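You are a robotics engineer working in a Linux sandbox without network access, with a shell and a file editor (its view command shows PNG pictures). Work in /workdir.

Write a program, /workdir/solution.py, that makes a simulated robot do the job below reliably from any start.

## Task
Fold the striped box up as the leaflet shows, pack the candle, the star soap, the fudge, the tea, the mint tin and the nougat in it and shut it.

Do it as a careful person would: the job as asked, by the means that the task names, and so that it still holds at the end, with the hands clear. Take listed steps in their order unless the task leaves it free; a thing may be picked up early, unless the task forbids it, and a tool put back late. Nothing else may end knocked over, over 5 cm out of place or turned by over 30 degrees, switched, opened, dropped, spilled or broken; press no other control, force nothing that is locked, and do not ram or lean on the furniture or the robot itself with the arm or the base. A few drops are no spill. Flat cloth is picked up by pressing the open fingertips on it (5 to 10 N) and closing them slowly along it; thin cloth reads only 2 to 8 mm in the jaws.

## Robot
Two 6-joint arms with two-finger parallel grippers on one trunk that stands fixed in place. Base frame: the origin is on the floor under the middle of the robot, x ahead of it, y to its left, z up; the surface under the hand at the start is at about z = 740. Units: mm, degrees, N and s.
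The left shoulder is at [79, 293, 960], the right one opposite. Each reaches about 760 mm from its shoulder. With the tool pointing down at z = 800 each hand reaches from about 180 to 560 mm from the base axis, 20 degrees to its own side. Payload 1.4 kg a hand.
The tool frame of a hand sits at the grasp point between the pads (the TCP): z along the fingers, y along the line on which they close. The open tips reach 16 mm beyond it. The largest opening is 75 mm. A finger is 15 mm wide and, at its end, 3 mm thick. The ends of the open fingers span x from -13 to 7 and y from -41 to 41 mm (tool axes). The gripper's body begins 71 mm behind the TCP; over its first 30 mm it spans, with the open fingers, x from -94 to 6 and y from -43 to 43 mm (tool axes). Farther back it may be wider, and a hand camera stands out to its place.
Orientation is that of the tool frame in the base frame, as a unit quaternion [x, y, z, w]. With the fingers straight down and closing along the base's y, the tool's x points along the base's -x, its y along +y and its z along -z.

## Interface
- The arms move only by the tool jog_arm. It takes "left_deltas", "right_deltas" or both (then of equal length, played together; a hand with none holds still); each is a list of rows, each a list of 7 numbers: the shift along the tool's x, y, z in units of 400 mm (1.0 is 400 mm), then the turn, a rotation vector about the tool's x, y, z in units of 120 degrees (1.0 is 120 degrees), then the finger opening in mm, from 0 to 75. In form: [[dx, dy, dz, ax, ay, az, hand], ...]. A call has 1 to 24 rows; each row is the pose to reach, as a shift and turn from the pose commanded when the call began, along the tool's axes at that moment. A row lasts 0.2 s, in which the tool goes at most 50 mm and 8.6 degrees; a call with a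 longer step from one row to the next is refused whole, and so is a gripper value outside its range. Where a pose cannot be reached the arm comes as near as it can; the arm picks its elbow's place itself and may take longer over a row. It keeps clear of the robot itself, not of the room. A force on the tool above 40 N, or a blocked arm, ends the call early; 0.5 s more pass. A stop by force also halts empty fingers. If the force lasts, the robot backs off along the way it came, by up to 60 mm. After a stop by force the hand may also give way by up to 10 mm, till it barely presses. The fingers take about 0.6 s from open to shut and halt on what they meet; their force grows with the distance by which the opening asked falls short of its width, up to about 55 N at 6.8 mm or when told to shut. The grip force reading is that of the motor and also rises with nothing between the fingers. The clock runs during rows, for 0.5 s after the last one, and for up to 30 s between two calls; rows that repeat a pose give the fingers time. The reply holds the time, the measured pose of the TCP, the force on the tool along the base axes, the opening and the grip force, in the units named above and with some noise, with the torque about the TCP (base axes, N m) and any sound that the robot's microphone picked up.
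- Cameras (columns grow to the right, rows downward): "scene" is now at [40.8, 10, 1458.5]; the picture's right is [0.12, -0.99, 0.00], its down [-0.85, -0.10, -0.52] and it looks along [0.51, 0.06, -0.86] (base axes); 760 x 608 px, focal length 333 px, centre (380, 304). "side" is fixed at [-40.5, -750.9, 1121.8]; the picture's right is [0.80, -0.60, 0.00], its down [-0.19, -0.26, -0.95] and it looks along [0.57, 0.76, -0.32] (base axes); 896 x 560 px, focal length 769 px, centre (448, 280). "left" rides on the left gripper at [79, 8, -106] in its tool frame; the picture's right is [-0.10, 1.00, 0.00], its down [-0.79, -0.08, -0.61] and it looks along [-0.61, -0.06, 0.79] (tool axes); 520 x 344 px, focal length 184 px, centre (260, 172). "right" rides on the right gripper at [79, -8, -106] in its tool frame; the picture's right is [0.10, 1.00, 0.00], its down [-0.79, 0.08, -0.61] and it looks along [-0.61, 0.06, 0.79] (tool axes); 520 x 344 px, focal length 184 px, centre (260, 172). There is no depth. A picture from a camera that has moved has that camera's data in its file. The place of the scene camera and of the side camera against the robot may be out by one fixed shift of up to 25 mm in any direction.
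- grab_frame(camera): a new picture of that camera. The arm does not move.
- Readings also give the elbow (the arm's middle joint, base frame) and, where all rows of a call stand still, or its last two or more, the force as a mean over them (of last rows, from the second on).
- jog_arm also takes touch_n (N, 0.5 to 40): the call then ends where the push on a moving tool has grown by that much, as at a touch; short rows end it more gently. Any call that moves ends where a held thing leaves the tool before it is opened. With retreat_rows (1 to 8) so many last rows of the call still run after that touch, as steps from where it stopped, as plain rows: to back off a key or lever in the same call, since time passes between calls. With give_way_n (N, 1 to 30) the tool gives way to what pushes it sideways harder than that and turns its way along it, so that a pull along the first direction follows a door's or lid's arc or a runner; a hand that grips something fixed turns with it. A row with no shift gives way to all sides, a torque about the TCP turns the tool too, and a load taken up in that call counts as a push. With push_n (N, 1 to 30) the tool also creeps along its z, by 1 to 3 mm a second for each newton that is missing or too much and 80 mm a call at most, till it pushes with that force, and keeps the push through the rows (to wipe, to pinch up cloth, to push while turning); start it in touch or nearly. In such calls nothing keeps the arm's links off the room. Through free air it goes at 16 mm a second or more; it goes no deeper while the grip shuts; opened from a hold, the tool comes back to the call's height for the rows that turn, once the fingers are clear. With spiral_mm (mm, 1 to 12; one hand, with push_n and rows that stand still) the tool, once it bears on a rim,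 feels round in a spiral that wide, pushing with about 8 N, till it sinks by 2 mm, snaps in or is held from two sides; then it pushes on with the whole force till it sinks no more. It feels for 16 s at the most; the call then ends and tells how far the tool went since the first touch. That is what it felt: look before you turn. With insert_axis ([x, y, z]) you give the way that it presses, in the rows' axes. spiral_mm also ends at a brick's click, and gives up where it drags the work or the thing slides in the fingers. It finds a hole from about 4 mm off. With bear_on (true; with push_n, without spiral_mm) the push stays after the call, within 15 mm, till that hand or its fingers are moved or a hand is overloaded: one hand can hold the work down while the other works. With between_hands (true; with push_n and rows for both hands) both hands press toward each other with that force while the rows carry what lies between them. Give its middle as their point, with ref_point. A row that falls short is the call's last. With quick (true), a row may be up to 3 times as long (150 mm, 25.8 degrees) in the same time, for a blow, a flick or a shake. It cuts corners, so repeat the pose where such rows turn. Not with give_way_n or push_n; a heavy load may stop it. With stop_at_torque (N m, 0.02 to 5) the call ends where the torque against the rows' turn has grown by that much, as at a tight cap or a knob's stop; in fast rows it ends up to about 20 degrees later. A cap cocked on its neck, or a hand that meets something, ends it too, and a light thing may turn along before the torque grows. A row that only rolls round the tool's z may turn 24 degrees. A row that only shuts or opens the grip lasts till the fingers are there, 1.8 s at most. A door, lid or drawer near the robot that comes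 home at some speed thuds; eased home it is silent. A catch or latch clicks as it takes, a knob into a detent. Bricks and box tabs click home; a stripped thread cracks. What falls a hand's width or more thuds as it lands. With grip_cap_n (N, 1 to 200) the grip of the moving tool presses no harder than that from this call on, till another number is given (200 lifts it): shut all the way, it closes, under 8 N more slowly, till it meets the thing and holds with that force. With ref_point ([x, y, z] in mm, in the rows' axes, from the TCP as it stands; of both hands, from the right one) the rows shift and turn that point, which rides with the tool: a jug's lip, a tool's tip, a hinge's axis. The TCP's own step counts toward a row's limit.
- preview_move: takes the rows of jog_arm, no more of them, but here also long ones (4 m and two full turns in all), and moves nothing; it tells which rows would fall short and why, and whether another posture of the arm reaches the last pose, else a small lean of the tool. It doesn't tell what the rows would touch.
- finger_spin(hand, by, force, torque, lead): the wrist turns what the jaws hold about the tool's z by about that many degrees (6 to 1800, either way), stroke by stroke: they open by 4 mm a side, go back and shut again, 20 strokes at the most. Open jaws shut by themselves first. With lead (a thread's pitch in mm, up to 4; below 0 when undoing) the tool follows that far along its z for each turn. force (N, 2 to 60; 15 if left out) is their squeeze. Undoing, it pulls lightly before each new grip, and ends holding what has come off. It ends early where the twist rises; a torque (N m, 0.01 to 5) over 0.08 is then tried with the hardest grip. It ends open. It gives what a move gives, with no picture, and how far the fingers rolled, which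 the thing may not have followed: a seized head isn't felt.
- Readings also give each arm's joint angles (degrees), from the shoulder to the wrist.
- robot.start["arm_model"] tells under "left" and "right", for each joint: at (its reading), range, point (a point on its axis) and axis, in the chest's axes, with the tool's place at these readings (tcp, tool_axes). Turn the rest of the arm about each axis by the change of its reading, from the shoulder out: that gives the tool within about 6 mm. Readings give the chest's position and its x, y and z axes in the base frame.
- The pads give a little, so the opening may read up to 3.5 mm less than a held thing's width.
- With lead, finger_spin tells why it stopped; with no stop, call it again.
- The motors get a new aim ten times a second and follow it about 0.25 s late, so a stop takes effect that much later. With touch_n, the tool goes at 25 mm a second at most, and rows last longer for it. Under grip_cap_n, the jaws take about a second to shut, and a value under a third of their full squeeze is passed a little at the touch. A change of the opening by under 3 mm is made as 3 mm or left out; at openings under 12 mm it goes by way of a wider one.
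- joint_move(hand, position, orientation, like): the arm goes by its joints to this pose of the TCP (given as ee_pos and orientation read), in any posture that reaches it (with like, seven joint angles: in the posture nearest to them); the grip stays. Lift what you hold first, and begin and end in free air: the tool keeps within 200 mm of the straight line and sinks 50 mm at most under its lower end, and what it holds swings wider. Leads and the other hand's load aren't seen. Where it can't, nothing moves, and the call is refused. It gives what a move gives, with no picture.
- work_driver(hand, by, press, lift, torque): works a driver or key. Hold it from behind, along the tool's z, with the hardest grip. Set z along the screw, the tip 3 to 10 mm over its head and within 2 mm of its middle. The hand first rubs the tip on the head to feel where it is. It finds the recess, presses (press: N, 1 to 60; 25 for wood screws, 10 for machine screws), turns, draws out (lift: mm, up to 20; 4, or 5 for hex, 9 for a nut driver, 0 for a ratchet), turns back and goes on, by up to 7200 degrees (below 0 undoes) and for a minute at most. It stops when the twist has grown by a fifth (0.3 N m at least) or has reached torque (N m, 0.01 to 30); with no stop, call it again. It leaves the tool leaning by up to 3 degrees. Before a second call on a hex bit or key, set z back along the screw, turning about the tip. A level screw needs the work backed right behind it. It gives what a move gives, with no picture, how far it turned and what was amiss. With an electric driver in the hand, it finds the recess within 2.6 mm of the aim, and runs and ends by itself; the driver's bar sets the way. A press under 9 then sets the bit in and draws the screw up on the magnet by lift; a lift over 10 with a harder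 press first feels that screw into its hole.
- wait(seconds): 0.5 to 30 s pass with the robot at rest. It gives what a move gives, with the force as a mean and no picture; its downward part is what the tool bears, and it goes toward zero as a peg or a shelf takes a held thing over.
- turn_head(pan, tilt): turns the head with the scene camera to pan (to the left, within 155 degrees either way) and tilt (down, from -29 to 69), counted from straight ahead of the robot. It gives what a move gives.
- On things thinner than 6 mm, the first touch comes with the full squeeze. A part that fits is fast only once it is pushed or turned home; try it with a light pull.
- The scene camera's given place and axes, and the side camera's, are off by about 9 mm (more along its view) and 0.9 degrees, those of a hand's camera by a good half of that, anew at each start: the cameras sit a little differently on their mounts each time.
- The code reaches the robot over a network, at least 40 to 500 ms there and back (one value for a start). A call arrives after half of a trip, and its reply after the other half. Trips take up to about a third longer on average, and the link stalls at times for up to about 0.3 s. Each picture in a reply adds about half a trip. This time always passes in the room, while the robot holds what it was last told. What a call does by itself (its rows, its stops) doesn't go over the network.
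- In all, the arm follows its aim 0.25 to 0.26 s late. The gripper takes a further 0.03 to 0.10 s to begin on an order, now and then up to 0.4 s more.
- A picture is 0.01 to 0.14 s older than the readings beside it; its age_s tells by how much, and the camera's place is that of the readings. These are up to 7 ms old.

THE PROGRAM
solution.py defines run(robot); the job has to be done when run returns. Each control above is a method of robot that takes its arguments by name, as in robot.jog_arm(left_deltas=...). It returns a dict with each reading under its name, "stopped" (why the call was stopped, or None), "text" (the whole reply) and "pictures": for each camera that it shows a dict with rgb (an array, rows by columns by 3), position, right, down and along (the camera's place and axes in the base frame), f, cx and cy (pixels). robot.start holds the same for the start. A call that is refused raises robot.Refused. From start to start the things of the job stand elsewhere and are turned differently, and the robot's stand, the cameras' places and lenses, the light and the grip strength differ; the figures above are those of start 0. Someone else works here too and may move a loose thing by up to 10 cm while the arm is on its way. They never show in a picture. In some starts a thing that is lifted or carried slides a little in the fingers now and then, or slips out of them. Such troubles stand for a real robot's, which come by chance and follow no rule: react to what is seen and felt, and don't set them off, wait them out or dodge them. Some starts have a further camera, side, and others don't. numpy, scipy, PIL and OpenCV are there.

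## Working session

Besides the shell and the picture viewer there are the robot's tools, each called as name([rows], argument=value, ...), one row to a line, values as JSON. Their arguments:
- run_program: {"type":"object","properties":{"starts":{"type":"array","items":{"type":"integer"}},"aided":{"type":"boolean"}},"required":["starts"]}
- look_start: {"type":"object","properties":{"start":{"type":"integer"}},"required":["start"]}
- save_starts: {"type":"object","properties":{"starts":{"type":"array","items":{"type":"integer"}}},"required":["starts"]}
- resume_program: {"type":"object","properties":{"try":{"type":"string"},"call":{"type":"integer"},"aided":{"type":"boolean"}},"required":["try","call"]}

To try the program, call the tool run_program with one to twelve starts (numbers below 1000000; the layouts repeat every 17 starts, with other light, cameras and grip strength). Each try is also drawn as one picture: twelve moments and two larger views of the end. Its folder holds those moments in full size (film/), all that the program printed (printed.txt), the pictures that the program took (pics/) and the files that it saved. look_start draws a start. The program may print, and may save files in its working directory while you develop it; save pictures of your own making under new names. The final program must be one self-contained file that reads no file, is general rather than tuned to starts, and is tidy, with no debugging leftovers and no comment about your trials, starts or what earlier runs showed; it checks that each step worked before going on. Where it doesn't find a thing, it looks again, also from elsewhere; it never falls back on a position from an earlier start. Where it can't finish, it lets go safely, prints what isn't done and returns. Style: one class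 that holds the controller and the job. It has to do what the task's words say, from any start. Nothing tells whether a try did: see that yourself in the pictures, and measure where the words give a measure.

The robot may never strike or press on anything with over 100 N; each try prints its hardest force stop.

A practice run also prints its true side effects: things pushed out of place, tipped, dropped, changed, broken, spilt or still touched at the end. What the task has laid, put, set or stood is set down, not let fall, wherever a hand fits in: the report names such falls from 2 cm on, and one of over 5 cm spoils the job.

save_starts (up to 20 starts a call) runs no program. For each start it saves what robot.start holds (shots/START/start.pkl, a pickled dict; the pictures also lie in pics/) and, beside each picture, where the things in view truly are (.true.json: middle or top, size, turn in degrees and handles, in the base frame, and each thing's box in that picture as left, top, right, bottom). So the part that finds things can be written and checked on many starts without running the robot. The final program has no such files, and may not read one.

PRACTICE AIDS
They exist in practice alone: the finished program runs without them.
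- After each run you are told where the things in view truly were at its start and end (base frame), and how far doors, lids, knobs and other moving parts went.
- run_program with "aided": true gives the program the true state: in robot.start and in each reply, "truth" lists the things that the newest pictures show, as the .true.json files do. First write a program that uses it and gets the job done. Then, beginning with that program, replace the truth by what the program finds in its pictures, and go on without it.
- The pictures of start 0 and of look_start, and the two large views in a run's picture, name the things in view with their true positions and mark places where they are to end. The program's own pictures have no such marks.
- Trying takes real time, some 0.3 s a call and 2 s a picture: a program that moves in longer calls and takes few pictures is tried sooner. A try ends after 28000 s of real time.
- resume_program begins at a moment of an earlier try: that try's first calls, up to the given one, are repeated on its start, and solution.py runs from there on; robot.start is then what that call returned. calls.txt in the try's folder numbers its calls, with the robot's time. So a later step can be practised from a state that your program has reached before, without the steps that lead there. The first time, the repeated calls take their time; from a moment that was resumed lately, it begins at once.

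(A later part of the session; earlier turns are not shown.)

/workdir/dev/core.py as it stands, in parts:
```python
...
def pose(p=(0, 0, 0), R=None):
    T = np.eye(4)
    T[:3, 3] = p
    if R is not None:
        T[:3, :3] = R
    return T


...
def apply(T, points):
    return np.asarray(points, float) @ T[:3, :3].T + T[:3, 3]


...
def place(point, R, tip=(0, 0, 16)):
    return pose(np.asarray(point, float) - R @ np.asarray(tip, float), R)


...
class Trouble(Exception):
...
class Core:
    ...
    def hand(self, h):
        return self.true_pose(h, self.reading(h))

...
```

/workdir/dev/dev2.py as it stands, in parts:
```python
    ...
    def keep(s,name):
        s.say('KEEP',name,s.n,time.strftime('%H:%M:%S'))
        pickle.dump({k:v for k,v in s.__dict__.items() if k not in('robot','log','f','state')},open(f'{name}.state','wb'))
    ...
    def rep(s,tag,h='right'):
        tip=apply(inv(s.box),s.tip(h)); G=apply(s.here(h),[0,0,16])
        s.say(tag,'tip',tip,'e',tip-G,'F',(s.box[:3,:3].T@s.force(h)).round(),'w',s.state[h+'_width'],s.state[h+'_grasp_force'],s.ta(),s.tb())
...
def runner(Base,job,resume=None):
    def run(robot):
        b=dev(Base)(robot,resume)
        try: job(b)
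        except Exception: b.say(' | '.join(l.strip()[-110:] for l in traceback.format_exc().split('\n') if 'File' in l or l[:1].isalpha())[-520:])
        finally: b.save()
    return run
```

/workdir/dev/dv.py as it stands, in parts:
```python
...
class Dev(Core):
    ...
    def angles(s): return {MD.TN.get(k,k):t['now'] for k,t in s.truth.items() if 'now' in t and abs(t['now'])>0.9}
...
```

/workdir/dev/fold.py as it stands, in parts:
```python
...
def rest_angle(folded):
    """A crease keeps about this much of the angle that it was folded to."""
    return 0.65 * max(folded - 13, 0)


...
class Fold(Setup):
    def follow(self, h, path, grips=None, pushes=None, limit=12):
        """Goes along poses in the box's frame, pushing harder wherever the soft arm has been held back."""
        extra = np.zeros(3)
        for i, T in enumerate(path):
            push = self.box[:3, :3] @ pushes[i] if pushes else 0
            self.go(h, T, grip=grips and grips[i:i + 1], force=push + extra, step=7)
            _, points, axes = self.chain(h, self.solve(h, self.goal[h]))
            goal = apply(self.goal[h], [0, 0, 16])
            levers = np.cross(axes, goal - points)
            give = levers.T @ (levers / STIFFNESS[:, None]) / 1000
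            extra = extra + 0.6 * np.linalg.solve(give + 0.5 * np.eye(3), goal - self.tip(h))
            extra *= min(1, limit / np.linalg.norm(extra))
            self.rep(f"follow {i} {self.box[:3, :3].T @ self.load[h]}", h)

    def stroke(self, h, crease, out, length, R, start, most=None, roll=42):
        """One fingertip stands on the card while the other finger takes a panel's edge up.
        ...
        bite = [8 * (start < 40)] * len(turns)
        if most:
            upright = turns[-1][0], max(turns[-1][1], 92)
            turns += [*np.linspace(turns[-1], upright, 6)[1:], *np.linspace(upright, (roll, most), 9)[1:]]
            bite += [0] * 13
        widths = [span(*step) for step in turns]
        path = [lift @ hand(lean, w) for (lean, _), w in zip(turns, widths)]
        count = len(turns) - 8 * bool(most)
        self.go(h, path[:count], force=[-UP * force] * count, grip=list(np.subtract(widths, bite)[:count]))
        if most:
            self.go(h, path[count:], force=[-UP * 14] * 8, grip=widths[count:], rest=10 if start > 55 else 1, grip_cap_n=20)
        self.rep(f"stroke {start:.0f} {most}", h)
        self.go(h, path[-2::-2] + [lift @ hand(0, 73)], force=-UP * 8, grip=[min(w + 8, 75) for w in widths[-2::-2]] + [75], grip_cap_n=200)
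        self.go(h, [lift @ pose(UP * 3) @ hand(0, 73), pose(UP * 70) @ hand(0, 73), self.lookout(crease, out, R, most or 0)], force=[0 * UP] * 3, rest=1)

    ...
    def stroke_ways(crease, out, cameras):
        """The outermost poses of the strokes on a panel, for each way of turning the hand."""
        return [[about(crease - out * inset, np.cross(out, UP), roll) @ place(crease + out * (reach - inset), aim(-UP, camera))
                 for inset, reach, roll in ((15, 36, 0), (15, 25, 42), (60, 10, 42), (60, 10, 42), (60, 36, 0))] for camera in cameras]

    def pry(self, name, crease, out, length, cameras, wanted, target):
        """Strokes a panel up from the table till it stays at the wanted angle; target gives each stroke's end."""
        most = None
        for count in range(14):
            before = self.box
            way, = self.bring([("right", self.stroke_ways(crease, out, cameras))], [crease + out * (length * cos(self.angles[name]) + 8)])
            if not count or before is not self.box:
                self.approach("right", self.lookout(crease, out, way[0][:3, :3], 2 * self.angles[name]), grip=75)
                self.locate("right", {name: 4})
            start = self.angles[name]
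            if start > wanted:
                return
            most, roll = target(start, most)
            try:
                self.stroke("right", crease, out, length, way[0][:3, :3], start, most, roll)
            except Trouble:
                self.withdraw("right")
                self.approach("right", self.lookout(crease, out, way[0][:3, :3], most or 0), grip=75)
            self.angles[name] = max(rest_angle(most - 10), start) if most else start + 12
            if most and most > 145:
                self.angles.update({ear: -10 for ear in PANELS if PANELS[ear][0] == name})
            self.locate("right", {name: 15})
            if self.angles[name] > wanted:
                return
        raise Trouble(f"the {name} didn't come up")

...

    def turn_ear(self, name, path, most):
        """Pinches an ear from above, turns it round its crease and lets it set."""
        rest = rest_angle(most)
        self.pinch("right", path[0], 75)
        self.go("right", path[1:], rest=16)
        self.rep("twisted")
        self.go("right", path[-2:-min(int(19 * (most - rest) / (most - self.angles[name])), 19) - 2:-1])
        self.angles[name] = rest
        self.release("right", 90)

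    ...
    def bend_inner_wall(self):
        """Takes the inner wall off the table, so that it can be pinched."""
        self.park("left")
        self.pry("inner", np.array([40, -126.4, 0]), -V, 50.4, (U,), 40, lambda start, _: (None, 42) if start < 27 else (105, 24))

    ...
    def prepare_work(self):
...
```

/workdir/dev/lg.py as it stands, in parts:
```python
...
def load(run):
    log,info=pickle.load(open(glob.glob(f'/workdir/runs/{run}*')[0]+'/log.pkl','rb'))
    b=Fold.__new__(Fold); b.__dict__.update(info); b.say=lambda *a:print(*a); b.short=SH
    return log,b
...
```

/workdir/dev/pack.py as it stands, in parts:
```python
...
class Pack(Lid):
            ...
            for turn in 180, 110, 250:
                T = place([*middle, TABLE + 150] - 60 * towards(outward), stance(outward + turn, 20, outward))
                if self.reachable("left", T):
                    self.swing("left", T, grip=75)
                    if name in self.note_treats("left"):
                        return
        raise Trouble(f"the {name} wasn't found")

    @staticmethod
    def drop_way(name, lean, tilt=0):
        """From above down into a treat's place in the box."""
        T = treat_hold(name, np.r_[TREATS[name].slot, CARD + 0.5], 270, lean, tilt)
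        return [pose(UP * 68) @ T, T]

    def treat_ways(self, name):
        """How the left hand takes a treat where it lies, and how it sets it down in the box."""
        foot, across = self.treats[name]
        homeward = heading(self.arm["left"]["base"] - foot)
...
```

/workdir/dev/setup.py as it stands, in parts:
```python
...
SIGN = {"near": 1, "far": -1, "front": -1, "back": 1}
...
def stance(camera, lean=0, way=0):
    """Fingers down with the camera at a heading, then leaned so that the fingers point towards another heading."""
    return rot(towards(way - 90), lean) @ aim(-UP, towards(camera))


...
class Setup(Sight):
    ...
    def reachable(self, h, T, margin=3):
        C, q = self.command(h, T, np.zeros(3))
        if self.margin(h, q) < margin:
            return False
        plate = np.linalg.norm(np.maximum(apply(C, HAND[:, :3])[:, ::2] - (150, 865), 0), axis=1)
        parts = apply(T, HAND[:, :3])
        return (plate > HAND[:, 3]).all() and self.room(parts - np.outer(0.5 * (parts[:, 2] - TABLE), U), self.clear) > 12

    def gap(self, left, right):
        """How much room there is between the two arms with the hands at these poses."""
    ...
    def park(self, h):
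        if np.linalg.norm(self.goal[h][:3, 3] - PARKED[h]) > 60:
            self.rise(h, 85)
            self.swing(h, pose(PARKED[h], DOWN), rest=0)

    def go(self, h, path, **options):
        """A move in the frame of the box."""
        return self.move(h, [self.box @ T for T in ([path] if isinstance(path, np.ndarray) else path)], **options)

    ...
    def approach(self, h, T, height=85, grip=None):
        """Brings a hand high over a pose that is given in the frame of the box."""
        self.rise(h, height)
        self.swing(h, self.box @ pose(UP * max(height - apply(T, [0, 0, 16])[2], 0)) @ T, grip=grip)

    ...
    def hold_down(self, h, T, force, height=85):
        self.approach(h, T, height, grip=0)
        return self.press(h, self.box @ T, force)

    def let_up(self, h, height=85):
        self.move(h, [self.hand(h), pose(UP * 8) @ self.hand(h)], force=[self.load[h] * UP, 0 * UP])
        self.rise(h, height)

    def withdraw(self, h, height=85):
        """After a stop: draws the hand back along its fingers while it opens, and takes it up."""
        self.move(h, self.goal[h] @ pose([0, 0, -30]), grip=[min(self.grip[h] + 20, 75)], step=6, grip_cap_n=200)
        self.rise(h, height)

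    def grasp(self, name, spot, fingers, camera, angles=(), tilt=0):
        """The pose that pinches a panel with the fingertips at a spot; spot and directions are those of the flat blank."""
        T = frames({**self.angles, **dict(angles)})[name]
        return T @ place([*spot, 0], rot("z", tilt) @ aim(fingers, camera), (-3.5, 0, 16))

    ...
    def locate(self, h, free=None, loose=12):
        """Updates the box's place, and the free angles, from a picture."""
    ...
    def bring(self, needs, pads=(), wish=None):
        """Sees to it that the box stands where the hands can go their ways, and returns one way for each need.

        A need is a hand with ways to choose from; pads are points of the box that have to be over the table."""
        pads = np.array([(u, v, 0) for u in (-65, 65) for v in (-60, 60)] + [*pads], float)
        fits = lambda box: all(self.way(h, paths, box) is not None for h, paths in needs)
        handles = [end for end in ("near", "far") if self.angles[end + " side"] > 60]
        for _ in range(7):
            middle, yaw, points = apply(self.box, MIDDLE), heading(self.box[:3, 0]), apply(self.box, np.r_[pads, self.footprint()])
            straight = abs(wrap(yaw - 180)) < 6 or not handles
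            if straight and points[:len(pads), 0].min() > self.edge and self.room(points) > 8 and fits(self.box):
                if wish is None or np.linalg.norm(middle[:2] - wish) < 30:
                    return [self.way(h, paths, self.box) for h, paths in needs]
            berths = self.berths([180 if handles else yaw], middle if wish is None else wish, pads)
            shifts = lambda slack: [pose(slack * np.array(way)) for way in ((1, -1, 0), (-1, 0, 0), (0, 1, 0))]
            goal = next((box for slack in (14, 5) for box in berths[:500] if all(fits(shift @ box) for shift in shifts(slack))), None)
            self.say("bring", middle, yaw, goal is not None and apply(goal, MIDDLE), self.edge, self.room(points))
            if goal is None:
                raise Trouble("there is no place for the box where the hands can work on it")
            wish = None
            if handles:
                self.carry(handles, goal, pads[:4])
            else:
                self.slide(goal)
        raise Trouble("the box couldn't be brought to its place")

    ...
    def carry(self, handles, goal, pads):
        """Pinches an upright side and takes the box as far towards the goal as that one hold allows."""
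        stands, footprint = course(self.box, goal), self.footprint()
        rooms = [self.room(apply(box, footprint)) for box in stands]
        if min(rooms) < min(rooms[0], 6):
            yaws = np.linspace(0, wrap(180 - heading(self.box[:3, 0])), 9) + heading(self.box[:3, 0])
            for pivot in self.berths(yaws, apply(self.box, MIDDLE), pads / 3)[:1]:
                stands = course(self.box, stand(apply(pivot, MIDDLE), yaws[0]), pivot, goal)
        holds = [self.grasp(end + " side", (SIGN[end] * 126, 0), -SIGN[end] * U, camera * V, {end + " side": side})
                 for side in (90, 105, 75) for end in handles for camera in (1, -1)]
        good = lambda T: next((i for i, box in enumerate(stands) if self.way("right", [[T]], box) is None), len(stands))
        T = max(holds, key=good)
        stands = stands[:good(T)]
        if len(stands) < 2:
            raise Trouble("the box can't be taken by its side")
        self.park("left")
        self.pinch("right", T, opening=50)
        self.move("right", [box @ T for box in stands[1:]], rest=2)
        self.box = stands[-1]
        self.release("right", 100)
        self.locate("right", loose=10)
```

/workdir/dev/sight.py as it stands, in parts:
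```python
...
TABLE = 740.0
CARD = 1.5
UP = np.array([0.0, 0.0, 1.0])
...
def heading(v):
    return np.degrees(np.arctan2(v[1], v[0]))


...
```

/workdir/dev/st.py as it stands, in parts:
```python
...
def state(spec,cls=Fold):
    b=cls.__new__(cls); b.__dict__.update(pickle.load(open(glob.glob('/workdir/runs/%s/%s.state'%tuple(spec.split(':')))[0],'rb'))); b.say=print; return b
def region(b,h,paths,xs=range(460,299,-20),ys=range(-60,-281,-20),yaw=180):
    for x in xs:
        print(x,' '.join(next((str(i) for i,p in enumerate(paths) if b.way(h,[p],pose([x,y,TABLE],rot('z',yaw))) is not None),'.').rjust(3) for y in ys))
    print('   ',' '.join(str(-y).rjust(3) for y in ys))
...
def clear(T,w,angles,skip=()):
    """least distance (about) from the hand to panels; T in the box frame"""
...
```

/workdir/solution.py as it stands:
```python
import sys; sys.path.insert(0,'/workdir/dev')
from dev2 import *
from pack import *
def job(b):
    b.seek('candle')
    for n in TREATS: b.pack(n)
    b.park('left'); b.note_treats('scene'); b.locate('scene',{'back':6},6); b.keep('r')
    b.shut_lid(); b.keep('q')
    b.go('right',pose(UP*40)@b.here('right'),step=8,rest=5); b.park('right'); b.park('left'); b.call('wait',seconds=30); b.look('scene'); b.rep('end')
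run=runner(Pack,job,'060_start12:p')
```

View /workdir/start0/pics/000_scene.png

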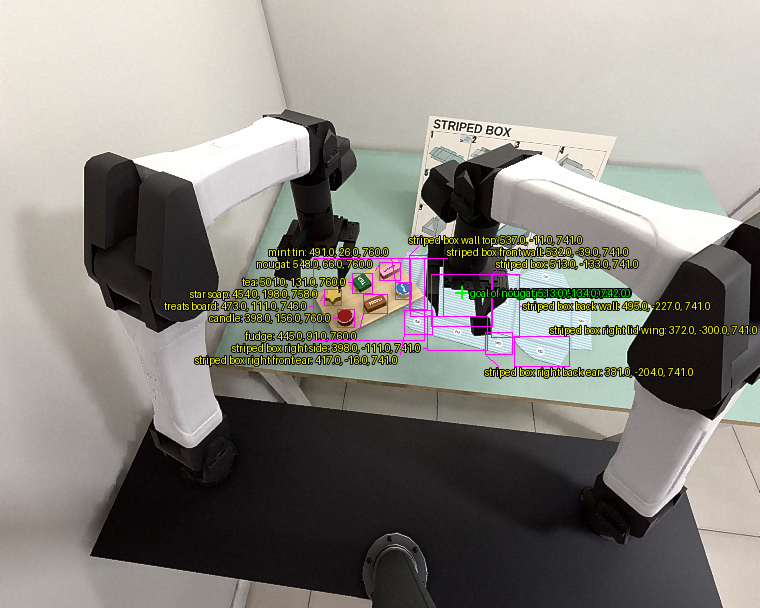

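```bash
cd /workdir && ls runs | tail -40 | tr '\n' ' '; echo; cat dev/L dev/M; cat dev/st.py; ls runs/064_start12 runs/064_start12/film; for r in 043 046 048; do echo "== $r"; cat runs/${r}_start12/solution.py; done
```

```text
031_start12 032_start12 033_start12 034_start12 035_start12 036_start12 037_start12 038_start12 039_start12 040_start12 041_start0 041_start12 041_start13 041_start3 042_start11 042_start12 042_start3 042_start7 043_start12 044_start12 045_start12 046_start12 047_start12 048_start12 049_start12 050_start12 051_start12 052_start12 053_start12 054_start12 055_start12 056_start12 057_start12 058_start12 059_start12 060_start12 061_start12 062_start12 063_start12 064_start12 
#!/bin/bash
# short log of a run
for d in /workdir/runs/$1*; do echo "== $d" | sed 's/.*runs.//'; cut -c1-${2:-600} $d/log.txt | sed -E 's/(front|top|inner|nfe|ns|ffe|fs)=(8[7-9]|9[0-2]) //g; s/ +/ /g; s/\[ /[/g; s/File "[^"]*\/([a-z0-9]+).py", line/\1/g; s/Traceback .most recent call last.: //' ; done
#!/usr/bin/env python
# montage of a run's pictures: M RUN cols scale [lo:hi]
import sys,glob; sys.path.insert(0,'/workdir/dev')
from mont import *
fs=sorted(glob.glob(f'/workdir/runs/{sys.argv[1]}*/pics/*.png'))
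if len(sys.argv)>4: fs=fs[slice(*[int(x) if x else None for x in sys.argv[4].split(':')])]
ims=[]
for f in fs:
    im=cv2.imread(f)
    if im.shape[0]>344: im=np.ascontiguousarray(im[120:464,120:640])
    ims.append(cv2.putText(im,f.split('/')[-1][:-4],(3,18),0,0.7,(0,0,255),2))
print(len(ims)); mont(ims or [np.zeros((9,9,3),np.uint8)],int(sys.argv[2]),float(sys.argv[3]))
import sys,pickle,glob; sys.path.insert(0,'/workdir/dev')
from fold import *
np.set_printoptions(precision=1,suppress=True,linewidth=200)
def state(spec,cls=Fold):
    b=cls.__new__(cls); b.__dict__.update(pickle.load(open(glob.glob('/workdir/runs/%s/%s.state'%tuple(spec.split(':')))[0],'rb'))); b.say=print; return b
def region(b,h,paths,xs=range(460,299,-20),ys=range(-60,-281,-20),yaw=180):
    for x in xs:
        print(x,' '.join(next((str(i) for i,p in enumerate(paths) if b.way(h,[p],pose([x,y,TABLE],rot('z',yaw))) is not None),'.').rjust(3) for y in ys))
    print('   ',' '.join(str(-y).rjust(3) for y in ys))
def cloud():
    out={}
    for n,(_,_,_,o) in PANELS.items():
        o=np.array(o,np.float32); g=np.stack(np.meshgrid(np.arange(o[:,0].min(),o[:,0].max()+.1,3.),np.arange(o[:,1].min(),o[:,1].max()+.1,3.)),-1).reshape(-1,2)
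        g=np.array([p for p in g if cv2.pointPolygonTest(o,tuple(map(float,p)),False)>=0]+list(RIM[1][RIM[0]==n][:,:2])+list(o))
        out[n]=np.c_[g,np.zeros(len(g))]
    return out
CL=cloud()
def clear(T,w,angles,skip=()):
    """least distance (about) from the hand to panels; T in the box frame"""
    F=frames(angles); best=(999,'')
    for n,P in CL.items():
        if n in skip: continue
        x,y,z=apply(inv(T)@F[n],P).T; h=16-z; y=abs(y)
        fing=np.max([x-7,(-13-0.62*h-x)*.85,w/2-y,(y-(w/2+3+0.47*h))*.9,-h,h-87],0)
        body=np.max([x-6,-100-x,y-43,np.where(x<-50,71,87)-h,h-200],0)
        cam=np.max([x-105,60-x,y-28,112-h,h-165],0)
        for d,t in((fing,'fing'),(body,'body'),(cam,'cam')): best=min(best,(round(d.min()),t+' '+n))
    return best
runs/064_start12:
calls.txt
film
film.png
log.pkl
log.txt
pics
printed.txt
q.state
r.state
solution.py

runs/064_start12/film:
00_1060s.png
01_1060s.png
02_1063s.png
03_1094s.png
04_1117s.png
05_1140s.png
06_1161s.png
07_1181s.png
08_1206s.png
09_1289s.png
10_1289s.png
11_1290s.png
== 043
import sys; sys.path.insert(0,'/workdir/dev')
from dev2 import *
from fold import *
def job(b):
    for h in HANDS: b.sync(h)
    b.angles['far front ear']=81
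    b.park('right'); b.park('left')
    b.roll=b.lift_front_wall(); b.keep('f'); b.roll_inner_wall(b.roll); b.keep('g')
    b.move('left',b.goal['left'],grip=0,rest=5,grip_cap_n=30); b.look('left'); b.rep('squeezed','left')
    b.move('left',b.goal['left'],grip=0,rest=5,grip_cap_n=200); b.look('left'); b.look('scene'); b.rep('squeezed','left')
run=runner(Fold,job,'042_start12:e')
== 046
import sys; sys.path.insert(0,'/workdir/dev')
from dev2 import *
from fold import *
def job(b):
    path=[place([52, -69.5 - out, up], rot("y", 22) @ stance(0, lean, 90), (0, -width / 2 - 1.5, 16)) for (out, up), lean, width, _ in b.roll_course()]
    b.roll_inner_wall(path); b.rep('right')
    b.goal['left']=b.hand('left')
    b.move('left',b.goal['left'],grip=0,rest=5,grip_cap_n=10); b.rep('squeezed','left')
    b.let_up('right',90)
    v=apply(inv(b.box),b.tip('left'))[1]
    P=place([-60,v+1,56],stance(90,12,0))
    b.approach('right',P,90,grip=0)
    b.go('right',pose(UP*5)@P,rest=2); b.look('right'); b.keep('h')
    for f in (5,10,15,20,25,30):
        b.go('right',P,force=-UP*f,rest=3); b.look('right'); b.rep(f'press {f}')
    b.let_up('right',120); b.park('right')
    b.release('left',90,50); b.look('left'); b.rep('released')
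run=runner(Fold,job,'043_start12:f')
== 048
import sys; sys.path.insert(0,'/workdir/dev')
from dev2 import *
from lid import *
def job(b):
    P=pose(-UP*5)@b.here('right')
    b.go('right',P,force=-UP*24,rest=2)
    for k in range(3):
        b.move('left',b.goal['left'],grip=10,rest=2,grip_cap_n=200)
        b.move('left',b.goal['left'],grip=0,rest=5,grip_cap_n=40)
        if b.clicks>=2: break
    b.let_up('right',120)
    b.approach('right',place([0,120,0],stance(0)),130,grip=75)
    b.angles.update(front=90,top=90,inner=90); b.angles.update({'near side':90,'far side':90})
    b.release('left',90)
    b.locate('right',{'near back ear':10,'far back ear':10}); b.rep('locked')
    b.keep('k')
    for end in 'far','near':
        b.fold_back_ear(end); b.rep(end)
    b.keep('l')
    b.look('side')
run=runner(Lid,job,'046_start12:h')
```

```bash
mkdir -p /tmp/w && cat > /tmp/r5.py <<'EOF_PY'
import sys; sys.path.insert(0,'/workdir/dev')
from st import *
b=state('042_start12:a'); b.clear[:]=999
print(b.arm['right']['range'].T)
for end in ('near','far'):
  s=SIGN[end]
  paths=[[b.grasp(end+' side',(s*126,0),-s*U,cam*V,{end+' side':a},tilt) for a in (75,90,110,130,145,153)] for cam in (1,-1) for tilt in (0,20,-20,32,-32)]
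  for yaw in ((180,165,150,135,120,210,240) if end=='near' else (180,150,210)):
    print(end,'yaw',yaw)
    for x in (440,400,360,320):
        print(x,' '.join((''.join(str(i) for i,p in enumerate(paths) if all(b.reachable('right',pose([x,y,TABLE],rot('z',yaw))@T) for T in p)) or '.').rjust(7) for y in range(-80,-381,-50)))
EOF_PY
python /tmp/r5.py; cd /workdir; cat runs/042_start12/solution.py; grep -h -E "KEEP|stroke|bring" runs/042_start*/log.txt | cut -c1-170 | head -70
```

```text
[[-148.  -88.    2.  -88.    2. -118.]
 [ 173.  118.  175.   88.  178.  118.]]
near yaw 180
440       .       .       .       .       .       .       .
400       .       .       .       .       .       .       .
360       .       8       .       .       .       .       .
320       .       .       .       .       .       .       .
near yaw 165
440       .       .       .       .       .       .       .
400       3       .       8       .       .       .       .
360       3       3       3       8       .       .       .
320       .       .       .       .       .       .       .
near yaw 150
440       3       3       3       .       .       .       .
400      13      13       3       3       8       .       .
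360       1      13      13      13       3       .       .
320       .       .       .       .       .       .       .
near yaw 135
440      13      13      13      13       3       .       .
400      13      13      13      13      13       3       8
360      01      01     013      13      13      13       .
320       0       0       0       0       0       .       .
near yaw 120
440     013     013      13      13      13      13       3
400     013     013     013     013      13      13       3
360      01      01     013     013     013      13      13
320      02      02       0       0       0       0       .
near yaw 210
440       .       .       .       .       .       .       .
400       .       .       .       .       .       .       9
360       .       .       .       .       .       9      79
320       .       .       .       .       .       .       .
near yaw 240
440       .       .       .       9      79      79      79
400       .       .       .      79      79      79     579
360       .       .       9      79      79     579      57
320       .       .       .       .       5       5       5
far yaw 180
440       .       .       .       .       .       .       .
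400       .       2       9      09     179      13      35
360       2       0       0       1    1389    3479      27
320       0      01     013      13     139     379      79
far yaw 150
440      24      24       2       2      25       .       9
400      24     024      02       0       0       0      09
360     024      02      02      01      01      01      16
320     024     012     012      01     013      13      13
far yaw 210
440       .       .       .       3       6       6       6
400       .       .      13       5       5       5      56
360       .      17     347      27      57      57       5
320      69    1389    3479      79      79     579      57
import sys; sys.path.insert(0,'/workdir/dev')
from dev2 import *
from fold import *
def job(b):
    b.keep('0')
    first=b.prepare_work(); b.first=first; b.keep('a')
    b.raise_side(first); b.raise_side('near' if first=='far' else 'far'); b.keep('c')
    b.bend_inner_wall(); b.keep('d')
    for end in 'near','far': b.fold_ear(end,'front',84,70)
    b.keep('e'); b.roll=b.lift_front_wall(); b.keep('f'); b.roll_inner_wall(b.roll); b.keep('g')
    b.move('left',b.goal['left'],grip=0,rest=5,grip_cap_n=30); b.look('left'); b.rep('squeezed','left')
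    b.move('left',b.goal['left'],grip=0,rest=5,grip_cap_n=200); b.look('left'); b.look('scene'); b.rep('squeezed','left')
run=runner(Fold,job)
0 0s KEEP 0 0 10:25:16
20 52s bring [ 470.  -195.7  740. ] -148.9 [ 392. -256.  740.] 264.0 6.9729004
58 167s KEEP a 58 10:28:08
78 205s stroke 16 None tip [-88.2  -3.   13.6] e [ 7.3 -3.  -7.2] F [-5.  0. 13.] w 47.7 1.9 fs=62 [365 -208 0 y-149 t0]
86 217s stroke 28 None tip [-81.6  -4.3  11.8] e [ 7.4 -4.3 -6.8] F [-5.  0. 12.] w 41.8 0.0 fs=86 [357 -213 0 y-149 t0]
95 232s stroke 44 130 tip [-69.2  -1.6   8.9] e [ 1.2 -1.6 -0.5] F [ 2. -1. 10.] w 24.1 0.2 fs=127 [359 -212 0 y-149 t0]
98 236s bring [ 389.6 -257.9  740. ] -148.2 [ 392. -256.  740.] 264.0 87.192894
115 266s stroke 68 152 tip [-51.4  -1.7   8.3] e [ 0.7 -1.7 -1.2] F [-1.  0. 11.] w 22.9 1.9 ffe=-18 fs=146 fbe=-18 [387 -203 0 y-178 t0]
125 284s stroke 79 162 tip [-37.7   0.3   7.7] e [ 3.5  0.3 -2.1] F [ 1.  0. 14.] w 20.8 1.2 ffe=-19 fs=146 fbe=-19 [367 -210 0 y-176 t0]
128 288s bring [ 372.3 -260.9  740. ] -174.2 [ 424. -264.  740.] 264.0 71.245804
145 317s stroke -1 None tip [100.4   0.9  18.1] e [ 1.2  0.9 -6. ] F [-5. -3. 23.] w 52.5 0.2 ns=11 ffe=-4 fs=84 fbe=-4 [416 -215 0 y-180 t0]
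148 321s bring [ 414.4 -270.1  740. ] -179.3 [ 424. -272.  740.] 264.0 68.76
165 350s stroke 10 None tip [99.1  0.8 18.4] e [ 1.7  0.8 -5.5] F [-0. -0. 11.] w 50.8 0.0 ns=26 ffe=-4 fs=84 fbe=-4 [420 -216 0 y180 t0]
176 366s stroke 26 None tip [81.8 -2.8 13.9] e [-8.5 -2.8 -9.5] F [ 1. -2. 20.] w 42.8 0.1 ns=101 ffe=-4 fs=84 fbe=-4 [420 -216 0 y180 t0]
186 381s stroke 48 130 tip [64.8 -2.8  9.4] e [-3.4 -2.8 -6.3] F [ 4. -0.  9.] w 23.9 0.0 ns=132 ffe=-4 fs=83 fbe=-4 [419 -216 0 y180 t0]
210 419s stroke 56 152 tip [64.5  2.3  8.2] e [ 4.3  2.3 -0.9] F [ 5. -1.  9.] w 18.9 2.0 nfe=-7 ns=141 ffe=-4 nbe=-7 fs=83 fbe=-4 [433 -225 0 y177 t0]
222 436s bring [ 442.9 -281.8  740. ] 175.8 [ 424. -280.  740.] 264.0 81.4629
244 476s bring [ 446.4 -280.3  740. ] 177.9 [ 424. -280.  740.] 264.0 77.354996
265 514s bring [ 446.4 -283.1  740. ] 178.1 [ 424. -280.  740.] 264.0 77.354996
286 552s bring [ 446.2 -283.3  740. ] 177.8 [ 424. -280.  740.] 264.0 80.22
307 590s bring [ 447.5 -281.8  740. ] 177.6 [ 424. -280.  740.] 264.0 77.354996
328 628s bring [ 447.9 -282.6  740. ] 177.9 [ 424. -280.  740.] 264.0 77.354996
0 0s KEEP 0 0 10:25:17
19 53s bring [ 332.5 -250.2  740. ] 171.7 [ 384. -256.  740.] 207.0 43.8387
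56 171s KEEP a 56 10:28:13
76 212s stroke 18 None tip [-91.3  -0.8  14.3] e [ 3.3 -0.8 -6.3] F [-5.  1. 14.] w 48.2 0.1 fs=58 [370 -192 0 y173 t0]
84 226s stroke 26 None tip [-86.6  -0.9  12.4] e [ 3.6 -0.9 -6.6] F [-4.  3. 18.] w 43.6 0.1 fs=88 [367 -192 0 y174 t0]
93 241s stroke 43 130 tip [-69.8   0.8   9. ] e [ 0.9  0.8 -0.3] F [ 3.  1. 18.] w 23.8 0.1 fs=130 [369 -192 0 y174 t0]
96 246s bring [ 347.6 -249.   740. ] 173.4 [ 344. -248.  740.] 207.0 37.245
126 296s stroke 72 152 tip [-50.   -3.3   9.9] e [-0.4 -3.3 -1.9] F [ 0.  0. 13.] w 25.2 0.0 ffe=-15 fs=145 fbe=-15 [314 -199 0 y-174 t0]
136 315s stroke 72 152 tip [-45.1  -1.    9.8] e [ 4.5 -1.  -3.8] F [ 4. -0. 15.] w 24.1 0.0 ffe=-8 fs=142 fbe=-8 [295 -208 0 y-171 t0]
139 320s bring [ 289.9 -262.3  740. ] -171.9 [ 288. -264.  740.] 207.0 109.67044
156 350s stroke 81 162 tip [-37.7  -2.8   9.1] e [ 2.3 -2.8 -3.1] F [ 2.  1. 14.] w 19.8 2.9 ffe=-27 fs=149 fbe=-27 [278 -216 0 y-176 t0]
159 355s bring [ 266.5 -270.4  740. ] -176.5 [ 288. -272.  740.] 207.0 125.13302
178 388s stroke 85 167 tip [-35.5  -4.3  10.1] e [ 1.6 -4.3 -1.8] F [-2.  1.  9.] w 17.3 4.8 ffe=-45 fs=158 fbe=-46 [291 -215 0 y-179 t0]
181 393s bring [ 276.1 -269.6  740. ] -178.7 [ 368. -272.  740.] 207.0 105.07802
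189 408s bring [ 344.  -273.5  740. ] -179.2 [ 368. -272.  740.] 207.0 60.270298
197 421s bring [ 354.3 -271.7  740. ] -178.8 [ 368. -272.  740.] 207.0 53.6766
205 434s bring [ 355.3 -272.7  740. ] -179.0 [ 368. -272.  740.] 207.0 55.2987
230 472s stroke -1 None tip [98.8 -0.  21. ] e [-0.3 -0.  -4.5] F [ 7.  1. 11.] w 54.7 0.0 ns=7 ffe=-22 fs=88 fbe=-22 [375 -213 0 y-178 t0]
240 490s stroke 4 None tip [99.9 -0.7 20.9] e [ 1.2 -0.7 -3.9] F [ 7.  2. 10.] w 54.4 0.0 ns=12 ffe=-22 fs=88 fbe=-22 [377 -213 0 y-179 t0]
249 505s stroke 11 None tip [96.1 -2.1 19.5] e [-1.1 -2.1 -4.9] F [ 5.  2. 11.] w 49.7 3.2 ns=51 ffe=-22 fs=88 fbe=-22 [387 -214 0 y-180 t0]
258 520s stroke 21 None tip [94.  -1.4 18.5] e [ 0.9 -1.4 -4.5] F [ 7.  2. 11.] w 47.2 0.5 ns=65 ffe=-22 fs=88 fbe=-22 [396 -215 0 y180 t0]
268 538s stroke 31 130 tip [77.7 -1.1  9.3] e [ 2.1 -1.1 -0.9] F [ 6. -0.  8.] w 18.0 0.1 ns=115 ffe=-22 fs=88 fbe=-22 [407 -216 0 y179 t0]
278 558s stroke 63 152 tip [58.5 -2.  10.5] e [ 2.9 -2.  -0.3] F [ 3. -0.  8.] w 22.0 1.9 nfe=-9 ns=142 ffe=-21 fs=88 nbe=-9 fbe=-22 [406 -216 0 y179 t0]
289 578s stroke 79 162 tip [41.8 -3.   8.2] e [ 0.6 -3.  -1.9] F [-0. -1. 14.] w 19.4 0.3 nfe=-58 ns=157 ffe=-21 fs=88 nbe=-58 fbe=-22 [410 -216 0 y179 t0]
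292 583s KEEP c 292 10:34:01
301 601s stroke 0 None tip [  39.9 -132.4   18.6] e [-0.1  0.2 -5.3] F [ 2. -5. 19.] w 54.0 7.3 top=7 inner=43 nfe=-26 ns=88 ffe=-21 fs=88 nbe=-26 fbe=-22 [410 -219 0 y17
309 616s stroke 22 None tip [  43.5 -120.3   13.3] e [ 3.5  5.9 -6.2] F [-1.  3. 30.] w 45.0 0.0 top=10 inner=85 nfe=-26 ns=88 ffe=-21 fs=88 nbe=-26 fbe=-22 [410 -219 0 y
312 620s KEEP d 312 10:34:33
350 719s KEEP e 350 10:36:37
350 719s bring [ 392.7 -278.9  740. ] 177.2 [ 368. -256.  740.] 207.0 74.49
353 724s 41, in run | File "solution.py", line 10, in job | File "/workdir/dev/fold.py", line 167, in lift_front_wall | File "/workdir/dev/setup.py", line 276, in bring |
0 0s KEEP 0 0 10:25:18
20 51s bring [ 445.9 -252.7  740. ] 26.0 [ 384. -256.  740.] 273.0 31.1358
57 162s KEEP a 57 10:28:03
66 178s stroke -1 None tip [96.6 -1.5 15. ] e [-2.6 -1.5 -7.4] F [ 4.  2. 18.] w 52.2 4.0 ns=49 [423 -310 0 y26 t0]
74 191s stroke 18 None tip [91.8 -1.9 13.6] e [-2.7 -1.9 -7. ] F [ 4.  1. 16.] w 48.2 0.0 ns=60 [413 -314 0 y26 t0]
82 204s stroke 27 None tip [79.9  2.1 10.3] e [-9.2  2.1 -8.2] F [-5.  1. 27.] w 43.2 0.2 ns=100 [412 -314 0 y25 t0]
91 219s stroke 42 130 tip [68.9  0.2  8.1] e [-2.1  0.2 -1.1] F [-4. -0. 19.] w 22.3 0.0 ns=132 [413 -313 0 y25 t0]
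94 223s bring [ 396.5 -262.4  740. ] 25.1 [ 408. -264.  740.] 273.0 57.300003
112 259s stroke 71 152 tip [54.9 -0.7 11.7] e [ 4.8 -0.7  0.4] F [ 1. -1.  8.] w 24.1 1.1 nbe=-8 ns=142 nfe=-8 [405 -203 0 y178 t0]
139 301s bring [ 432.9 -266.1  740. ] 175.1 [ 416. -264.  740.] 273.0 31.515
161 340s bring [ 436.2 -265.4  740. ] 178.4 [ 416. -264.  740.] 273.0 37.245
183 378s bring [ 437.3 -264.3  740. ] 179.0 [ 416. -264.  740.] 273.0 37.245
205 417s bring [ 437.8 -263.4  740. ] 179.7 [ 416. -264.  740.] 273.0 40.11
227 456s bring [ 439.4 -263.9  740. ] 179.2 [ 416. -264.  740.] 273.0 37.245
248 493s bring [ 434.4 -264.2  740. ] 179.2 [ 416. -264.  740.] 273.0 40.11
0 0s KEEP 0 0 10:25:15
20 50s bring [ 393.1 -311.   740. ] 139.5 [ 400. -304.  740.] 261.0 20.5395
```

```bash
cd /workdir; sed -n '/stroke 56 152/,$p' runs/042_start11/log.txt | cut -c1-210 | head -16; echo; sed -n '/stroke 71 152/,$p' runs/042_start3/log.txt | cut -c1-210 | head -14; grep -n "#" runs/042_start*/log.txt | cut -c1-200 | head -20
```

```text
210 419s stroke 56 152 tip [64.5  2.3  8.2] e [ 4.3  2.3 -0.9] F [ 5. -1.  9.] w 18.9 2.0 nfe=-7 ns=141 ffe=-4 nbe=-7 fs=83 fbe=-4 [433 -225 0 y177 t0]
213 424s   see right 0.92 112 [ 0.4 -0.9  0.1] -0.1 ns 84>78~2(78)
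222 436s   see right 0.93 113 [-14.5   0.    0.1] -1.0 ns 90>75~2(78)
222 436s bring [ 442.9 -281.8  740. ] 175.8 [ 424. -280.  740.] 264.0 81.4629
226 450s pinched tip [89.1  2.9 36.6] e [-1.9 -0.6  0.9] F [0. 0. 1.] w 1.5 28.2 ns=90 ffe=-4 fs=83 fbe=-4 [452 -228 0 y175 t0]
231 455s   see right 0.85 110 [-9.3 -2.4  0.2] -0.4
234 462s   see right 0.95 117 [-0.8  1.4  0.3] -0.2 ns 76>77~2(78)
244 476s   see right 0.91 110 [-14.5  -0.1   0.5] -1.5 ns 94>76~2(78)
244 476s bring [ 446.4 -280.3  740. ] 177.9 [ 424. -280.  740.] 264.0 77.354996
248 489s pinched tip [89.9  3.6 36.4] e [-1.1  0.1  0.6] F [1. 0. 1.] w 1.5 29.0 ns=90 ffe=-4 fs=82 fbe=-4 [452 -228 0 y177 t0]
253 494s   see right 0.87 111 [-10.4  -1.1   0.3] -0.3
256 501s   see right 0.93 114 [-1.2  2.9  0.3] -0.3 ns 76>77~2(78)
265 514s   see right 0.93 113 [-12.7   0.1   0.5] -1.3 ns 97>77~2(78)
265 514s bring [ 446.4 -283.1  740. ] 178.1 [ 424. -280.  740.] 264.0 77.354996
269 528s pinched tip [89.2  3.1 36.6] e [-1.8 -0.4  0.8] F [1. 0. 1.] w 1.5 27.4 ns=90 ffe=-4 fs=82 fbe=-4 [452 -230 0 y177 t0]
274 532s   see right 0.88 111 [-10.    0.3   0.3] -0.7

112 259s stroke 71 152 tip [54.9 -0.7 11.7] e [ 4.8 -0.7  0.4] F [ 1. -1.  8.] w 24.1 1.1 nbe=-8 ns=142 nfe=-8 [405 -203 0 y178 t0]
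115 263s   see right 0.96 106 [1.3 0.5 0.1] 0.3 ns 84>81~2(78)
125 277s   see right 0.87 101 [-12.9  -1.1   0.4] -1.8 ns 90>80~2(78)
129 286s   see right 0.97 110 [-2.5  2.8  0.3] -0.2 ns 94>78~2(78)
139 301s   see right 0.97 108 [-13.1   0.3   0.5] -1.2 ns 97>78~2(78)
139 301s bring [ 432.9 -266.1  740. ] 175.1 [ 416. -264.  740.] 273.0 31.515
143 314s pinched tip [90.7  3.5 36.5] e [-0.3 -0.   0.7] F [-0. -0.  0.] w 1.4 23.7 ns=89 [433 -205 0 y175 t0]
148 318s   see right 0.93 111 [-6.8 -3.7 -0.1] -0.5
151 326s   see right 0.96 111 [-3.5  3.9  0.3] 0.0 ns 79>78~2(78)
161 340s   see right 0.96 109 [-11.6  -0.1   0.5] -1.2 ns 97>77~2(78)
161 340s bring [ 436.2 -265.4  740. ] 178.4 [ 416. -264.  740.] 273.0 37.245
165 353s pinched tip [90.5  2.8 37. ] e [-0.5 -0.7  1.2] F [-0.  0.  2.] w 1.4 28.0 ns=90 [432 -204 0 y179 t0]
170 358s   see right 0.90 114 [-7.4 -3.5  0.1] -0.0
173 365s   see right 0.95 109 [-3.4  3.1  0.4] -0.1 ns 79>78~2(78)
runs/042_start11/log.txt:5:68 189s    # ['stopped in row 14 (right hand): the force on the tool passed its limit at 40 N (the readings are from after the stop); the commanded pose is now the
runs/042_start11/log.txt:17:114 264s    # ['stopped in row 12 (right hand): the held thing left the tool; the commanded pose is now the measured one']
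runs/042_start11/log.txt:32:164 349s    # ['stopped in row 14 (right hand): the held thing left the tool; the commanded pose is now the measured one']
runs/042_start11/log.txt:39:194 392s    # ['stopped in row 2 (right hand): the force on the tool passed its limit at 40 N (the readings are from after the stop); the commanded pose is now the 
runs/042_start12/log.txt:5:66 194s    # ['stopped in row 14 (right hand): the force on the tool passed its limit at 40 N (the readings are from after the stop); the commanded pose is now the
runs/042_start12/log.txt:17:113 274s    # ['stopped in row 5 (right hand): the force on the tool passed its limit at 40 N (the readings are from after the stop); the commanded pose is now the 
runs/042_start12/log.txt:19:125 294s    # ['stopped in row 15 (right hand): the held thing left the tool; the commanded pose is now the measured one']
runs/042_start12/log.txt:34:177 386s    # ['stopped in row 15 (right hand): the held thing left the tool; the commanded pose is now the measured one']
runs/042_start12/log.txt:50:218 455s    # ['stopped in row 2 (right hand): the force on the tool passed its limit at 44 N (the readings are from after the stop); the commanded pose is now the 
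runs/042_start12/log.txt:64:288 577s    # ['stopped in row 17 (right hand): the held thing left the tool; the commanded pose is now the measured one']
runs/042_start12/log.txt:84:352 723s    # ['stopped in row 7 (left hand): the force on the tool passed its limit at 43 N (the readings are from after the stop) (hand on the other arm); the com
runs/042_start7/log.txt:7:75 198s    # ['stopped in row 13 (right hand): the force on the tool passed its limit at 40 N (the readings are from after the stop); the commanded pose is now the
runs/042_start7/log.txt:19:126 278s    # ['stopped in row 13 (right hand): the held thing left the tool; the commanded pose is now the measured one']
runs/042_start7/log.txt:24:142 306s    # ['stopped in row 5 (right hand): the force on the tool passed its limit at 40 N (the readings are from after the stop); the commanded pose is now the 
```

```bash
cd /workdir/dev && cp -r /workdir/dev /tmp/dev_backup_064 && python - <<'EOF_PY'
import re
p='fold.py'; s=open(p).read()
a=s.index('    def pry(self'); b=s.index('    def turn_ear(')
s=s[:a]+'''    def pry(self, name, crease, out, length, cameras, wanted, most, roll):
        """Strokes a panel up from the table till it stays at the wanted angle; the last stroke takes it to the angle most."""
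        for count in range(10):
            before = self.box
            way, = self.bring([("right", self.stroke_ways(crease, out, cameras))], [crease + out * (length * cos(self.angles[name]) + 8)])
            lookout = place(crease + UP * 85, way[0][:3, :3])
            if not count or before is not self.box:
                self.approach("right", lookout, grip=75)
                self.locate("right", {name: 8})
            start = self.angles[name]
            if start > wanted:
                return
            last = start > 27
            try:
                self.stroke("right", crease, out, length, way[0][:3, :3], start, *((most, roll) if last else ()))
            except Trouble:
                self.withdraw("right")
            self.go("right", lookout, grip=75, force=0 * UP, rest=1)
            self.angles[name] = max(rest_angle(most - 10), start) if last else start + 12
            self.locate("right", {name: 15})
            if self.angles[name] > wanted:
                return
        raise Trouble(f"the {name} didn't come up")

    def raise_side(self, end):
        self.park("left")
        self.pry(end + " side", U * SIGN[end] * 91, U * SIGN[end], 52, (V, -V), 54, 130, 42)

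    @staticmethod
    def push_ways(end):
        """A fingertip's ways from outside a raised side, round its crease, till it lies well over the base."""
        out = SIGN[end] * U
        stages = (52, 30, 26), (42, 65, 26), (40, 90, 26), (39, 110, 12), (38, 130, 0), (38, 143, 0), (38, 151, 0)
        return [[place(out * (91 + radius * cos(angle) + 3 * sin(angle)) + UP * (radius * sin(angle) + CARD), stance(camera, lean, heading(-out)))
                 for radius, angle, lean in stages] for camera in (90, 270)]

    def set_sides(self):
        """While the left hand holds the blank down, the right one folds each side over far enough that it stays upright."""
        holds = [[place([0, v, CARD], stance(0, lean, 90))] for v, lean in ((-105, 35), (-140, 40))]
        for _ in range(3):
            ends = [end for end in ("near", "far") if self.angles[end + " side"] < 81]
            if not ends:
                return
            hold, *paths = self.bring([("left", holds)] + [("right", self.push_ways(end)) for end in ends])
            self.approach("right", paths[0][0], grip=0)
            self.hold_down("left", hold[0], 18)
            for end, path in zip(ends, paths):
                self.approach("right", path[0], grip=0)
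                self.locate("right", {end + " side": 5}, 6)
                self.go("right", path[0], step=20)
                self.follow("right", path[1:] + path[-1:] * 2, pushes=[-UP * push for push in (0, 0, 0, 2, 3, 4, 4, 4)])
                self.go("right", path[-1], force=self.load["right"], rest=8)
                self.rep("pushed over")
                self.go("right", path[-2:1:-1], force=[0 * UP] * 4, step=12)
                self.angles.update({end + " side": 86, end + " front ear": -10, end + " back ear": -10})
                self.approach("right", place(U * SIGN[end] * 30, stance(heading(path[0][:3, 0]))), grip=75)
                self.locate("right", {end + " side": 8, end + " front ear": 6, end + " back ear": 6}, 6)
            self.let_up("left")
        raise Trouble("the sides don't stay up")

'''+s[b:]
a=s.index('    @staticmethod\n    def lookout'); b=s.index('    @staticmethod\n    def stroke_ways')
s=s[:a]+s[b:]
s=s.replace('''        self.go(h, path[:count], force=[-UP * force] * count, grip=list(np.subtract(widths, bite)[:count]))
        if most:
            self.go(h, path[count:], force=[-UP * 14] * 8, grip=widths[count:], rest=10 if start > 55 else 1, grip_cap_n=20)''','''        pushes = [-UP * np.interp(lean, (18, 42), (force, 14)) for lean, _ in turns]
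        self.go(h, path[:count], force=pushes[:count], grip=list(np.subtract(widths, bite)[:count]))
        if most:
            self.go(h, path[count:], force=[-UP * 14] * 8, grip=widths[count:], rest=1, grip_cap_n=20)''')
s=s.replace('''pose(UP * 70) @ hand(0, 73), self.lookout(crease, out, R, most or 0)], force=[0 * UP] * 3, rest=1)''','''pose(UP * 70) @ hand(0, 73)], force=[0 * UP] * 2)''')
s=s.replace('''(U,), 40, lambda start, _: (None, 42) if start < 27 else (105, 24))''','''(U,), 40, 105, 24)''')
s=s.replace('''            self.rep(f"follow {i} {self.box[:3, :3].T @ self.load[h]}", h)\n''','')
open(p,'w').write(s)
p='setup.py'; s=open(p).read()
s=s.replace('''                 for side in (90, 105, 75) for end in handles for camera in (1, -1)]''','''                 for lead in (0, 12, 24) for end in handles for camera in (1, -1)]''').replace('''camera * V, {end + " side": side})''','''camera * V, {end + " side": self.angles[end + " side"] + lead})''')
s=s.replace('''self.angles[end + " side"] > 60]''','''self.angles[end + " side"] > 50]''')
open(p,'w').write(s)
EOF_PY
cat > /workdir/solution.py <<'EOF_S'
import sys; sys.path.insert(0,'/workdir/dev')
from dev2 import *
from pack import *
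def job(b):
    first=b.prepare_work(); b.first=first; b.keep('a')
    b.raise_side(first); b.raise_side('near' if first=='far' else 'far'); b.keep('b')
    b.set_sides(); b.keep('c')
run=runner(Pack,job)
EOF_S
cat > /tmp/r6.py <<'EOF_PY'
import sys; sys.path.insert(0,'/workdir/dev')
from st import *
b=state('042_start12:a'); b.clear[:]=999
holds = [[place([0, v, CARD], stance(0, lean, 90))] for v, lean in ((-105, 35), (-140, 40))]
region(b,'left',holds)
for end in 'near','far':
    region(b,'right',b.push_ways(end))
    B=pose([400,-200,TABLE],rot('z',180))
    print([[round(min(b.gap(B@h[0],B@T) for T in p)) for h in holds] for p in b.push_ways(end)])
EOF_PY
python /tmp/r6.py
```

```text
460   0   0   0   0   0   0   0   0   0   1   1   1
440   0   0   0   0   0   0   0   0   0   0   1   1
420   0   0   0   0   0   0   0   0   0   0   0   0
400   0   0   0   0   0   0   0   0   0   0   0   0
380   0   0   0   0   0   0   0   0   0   0   0   0
360   0   0   0   0   0   0   0   0   0   0   0   0
340   0   0   0   0   0   0   0   0   0   0   0   0
320   0   0   0   0   0   0   0   0   0   0   0   0
300   0   0   0   0   0   0   0   0   0   0   0   0
     60  80 100 120 140 160 180 200 220 240 260 280
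460   0   0   0   0   0   0   0   0   0   0   0   0
440   0   0   0   0   0   0   0   0   0   0   0   0
420   0   0   0   0   0   0   0   0   0   0   0   0
400   .   .   .   .   .   .   .   .   .   .   .   .
380   .   .   .   .   .   .   .   .   .   .   .   .
360   .   .   .   .   .   .   .   .   .   .   .   .
340   .   .   .   .   .   .   .   .   .   .   .   .
320   .   .   .   .   .   .   .   .   .   .   .   .
300   .   .   .   .   .   .   .   .   .   .   .   .
     60  80 100 120 140 160 180 200 220 240 260 280
[[38, 71], [52, 96]]
460   .   .   .   .   .   .   .   .   .   .   .   .
440   .   .   .   .   .   .   .   .   .   .   .   .
420   .   .   .   .   .   .   .   .   .   .   .   .
400   .   .   .   .   .   .   .   .   .   .   .   .
380   .   .   .   .   .   .   .   .   .   .   .   .
360   .   .   .   .   .   .   .   .   .   .   .   .
340   .   .   .   .   .   .   .   .   .   .   .   .
320   .   .   .   .   .   .   .   .   .   .   .   .
300   .   .   .   .   .   .   .   .   .   .   .   .
     60  80 100 120 140 160 180 200 220 240 260 280
[[-5, 37], [21, 59]]
```

```bash
cd /workdir/dev && python - <<'EOF_PY'
p='fold.py'; s=open(p).read()
a=s.index('    @staticmethod\n    def push_ways'); b=s.index('    def set_sides(')
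s=s[:a]+'''    def push_ways(self, end):
        """A fingertip's ways from outside a raised side, round its crease, till it lies well over the base."""
        out, start = SIGN[end] * U, self.angles[end + " side"]
        spots = [(52 * cos(start) + 14, 30)] + [(38 * cos(angle), 38 * sin(angle)) for angle in (70, 90, 110, 130, 143, 151)]
        turns = [(0, lean, (7, 0, 16)) for lean in (0, 10, 20)] if end == "far" else [
            (camera, lean, (0, 3 * sin(camera), 16)) for lean in (22, 12, 4) for camera in (90, 270)]
        return [[place(out * (91 + u) + UP * (z + CARD), stance(camera, lean * share, 180), tip) for (u, z), share in zip(spots, (1, 1, 1, 0.7, 0.4, 0.4, 0.4))]
                for camera, lean, tip in turns]

'''+s[b:]
open(p,'w').write(s)
EOF_PY
cat > /tmp/r6.py <<'EOF_PY'
import sys; sys.path.insert(0,'/workdir/dev')
from st import *
b=state('042_start12:a'); b.clear[:]=999
holds = [[place([0, v, CARD], stance(0, lean, 90))] for v, lean in ((-105, 35), (-140, 40))]
for end in 'near','far':
    b.angles[end+' side']=66
    region(b,'right',b.push_ways(end),ys=range(-100,-281,-30))
    B=pose([400,-200,TABLE],rot('z',180))
    print([[round(min(b.gap(B@h[0],B@T) for T in p)) for h in holds] for p in b.push_ways(end)])
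    print([apply(p[2],[[0,3,16],[0,-3,16],[7,0,16]])[:,0] for p in b.push_ways(end)][:2])
EOF_PY
python /tmp/r6.py
```

```text
460   0   0   0   0   0   0   0
440   0   0   0   0   0   0   0
420   0   0   0   0   0   0   0
400   0   0   0   0   0   0   0
380   2   2   2   2   2   2   2
360   4   4   4   4   4   4   4
340   .   .   .   .   .   .   .
320   .   .   .   .   .   .   .
300   .   .   .   .   .   .   .
    100 130 160 190 220 250 280
[[38, 76], [50, 95], [39, 72], [51, 95], [37, 70], [52, 96]]
[array([91. , 85.4, 88.2]), array([85.4, 91. , 88.2])]
460   .   .   2   2   2   2   2
440   2   2   2   2   2   2   2
420   2   2   2   1   1   1   1
400   2   1   1   1   1   1   1
380   1   1   1   0   0   0   0
360   1   0   0   0   0   0   0
340   0   0   0   0   0   0   0
320   0   0   0   0   0   0   0
300   0   0   0   0   0   0   0
    100 130 160 190 220 250 280
[[66, 105], [64, 104], [63, 103]]
[array([-98., -98., -91.]), array([-97.9, -97.9, -91. ])]
```

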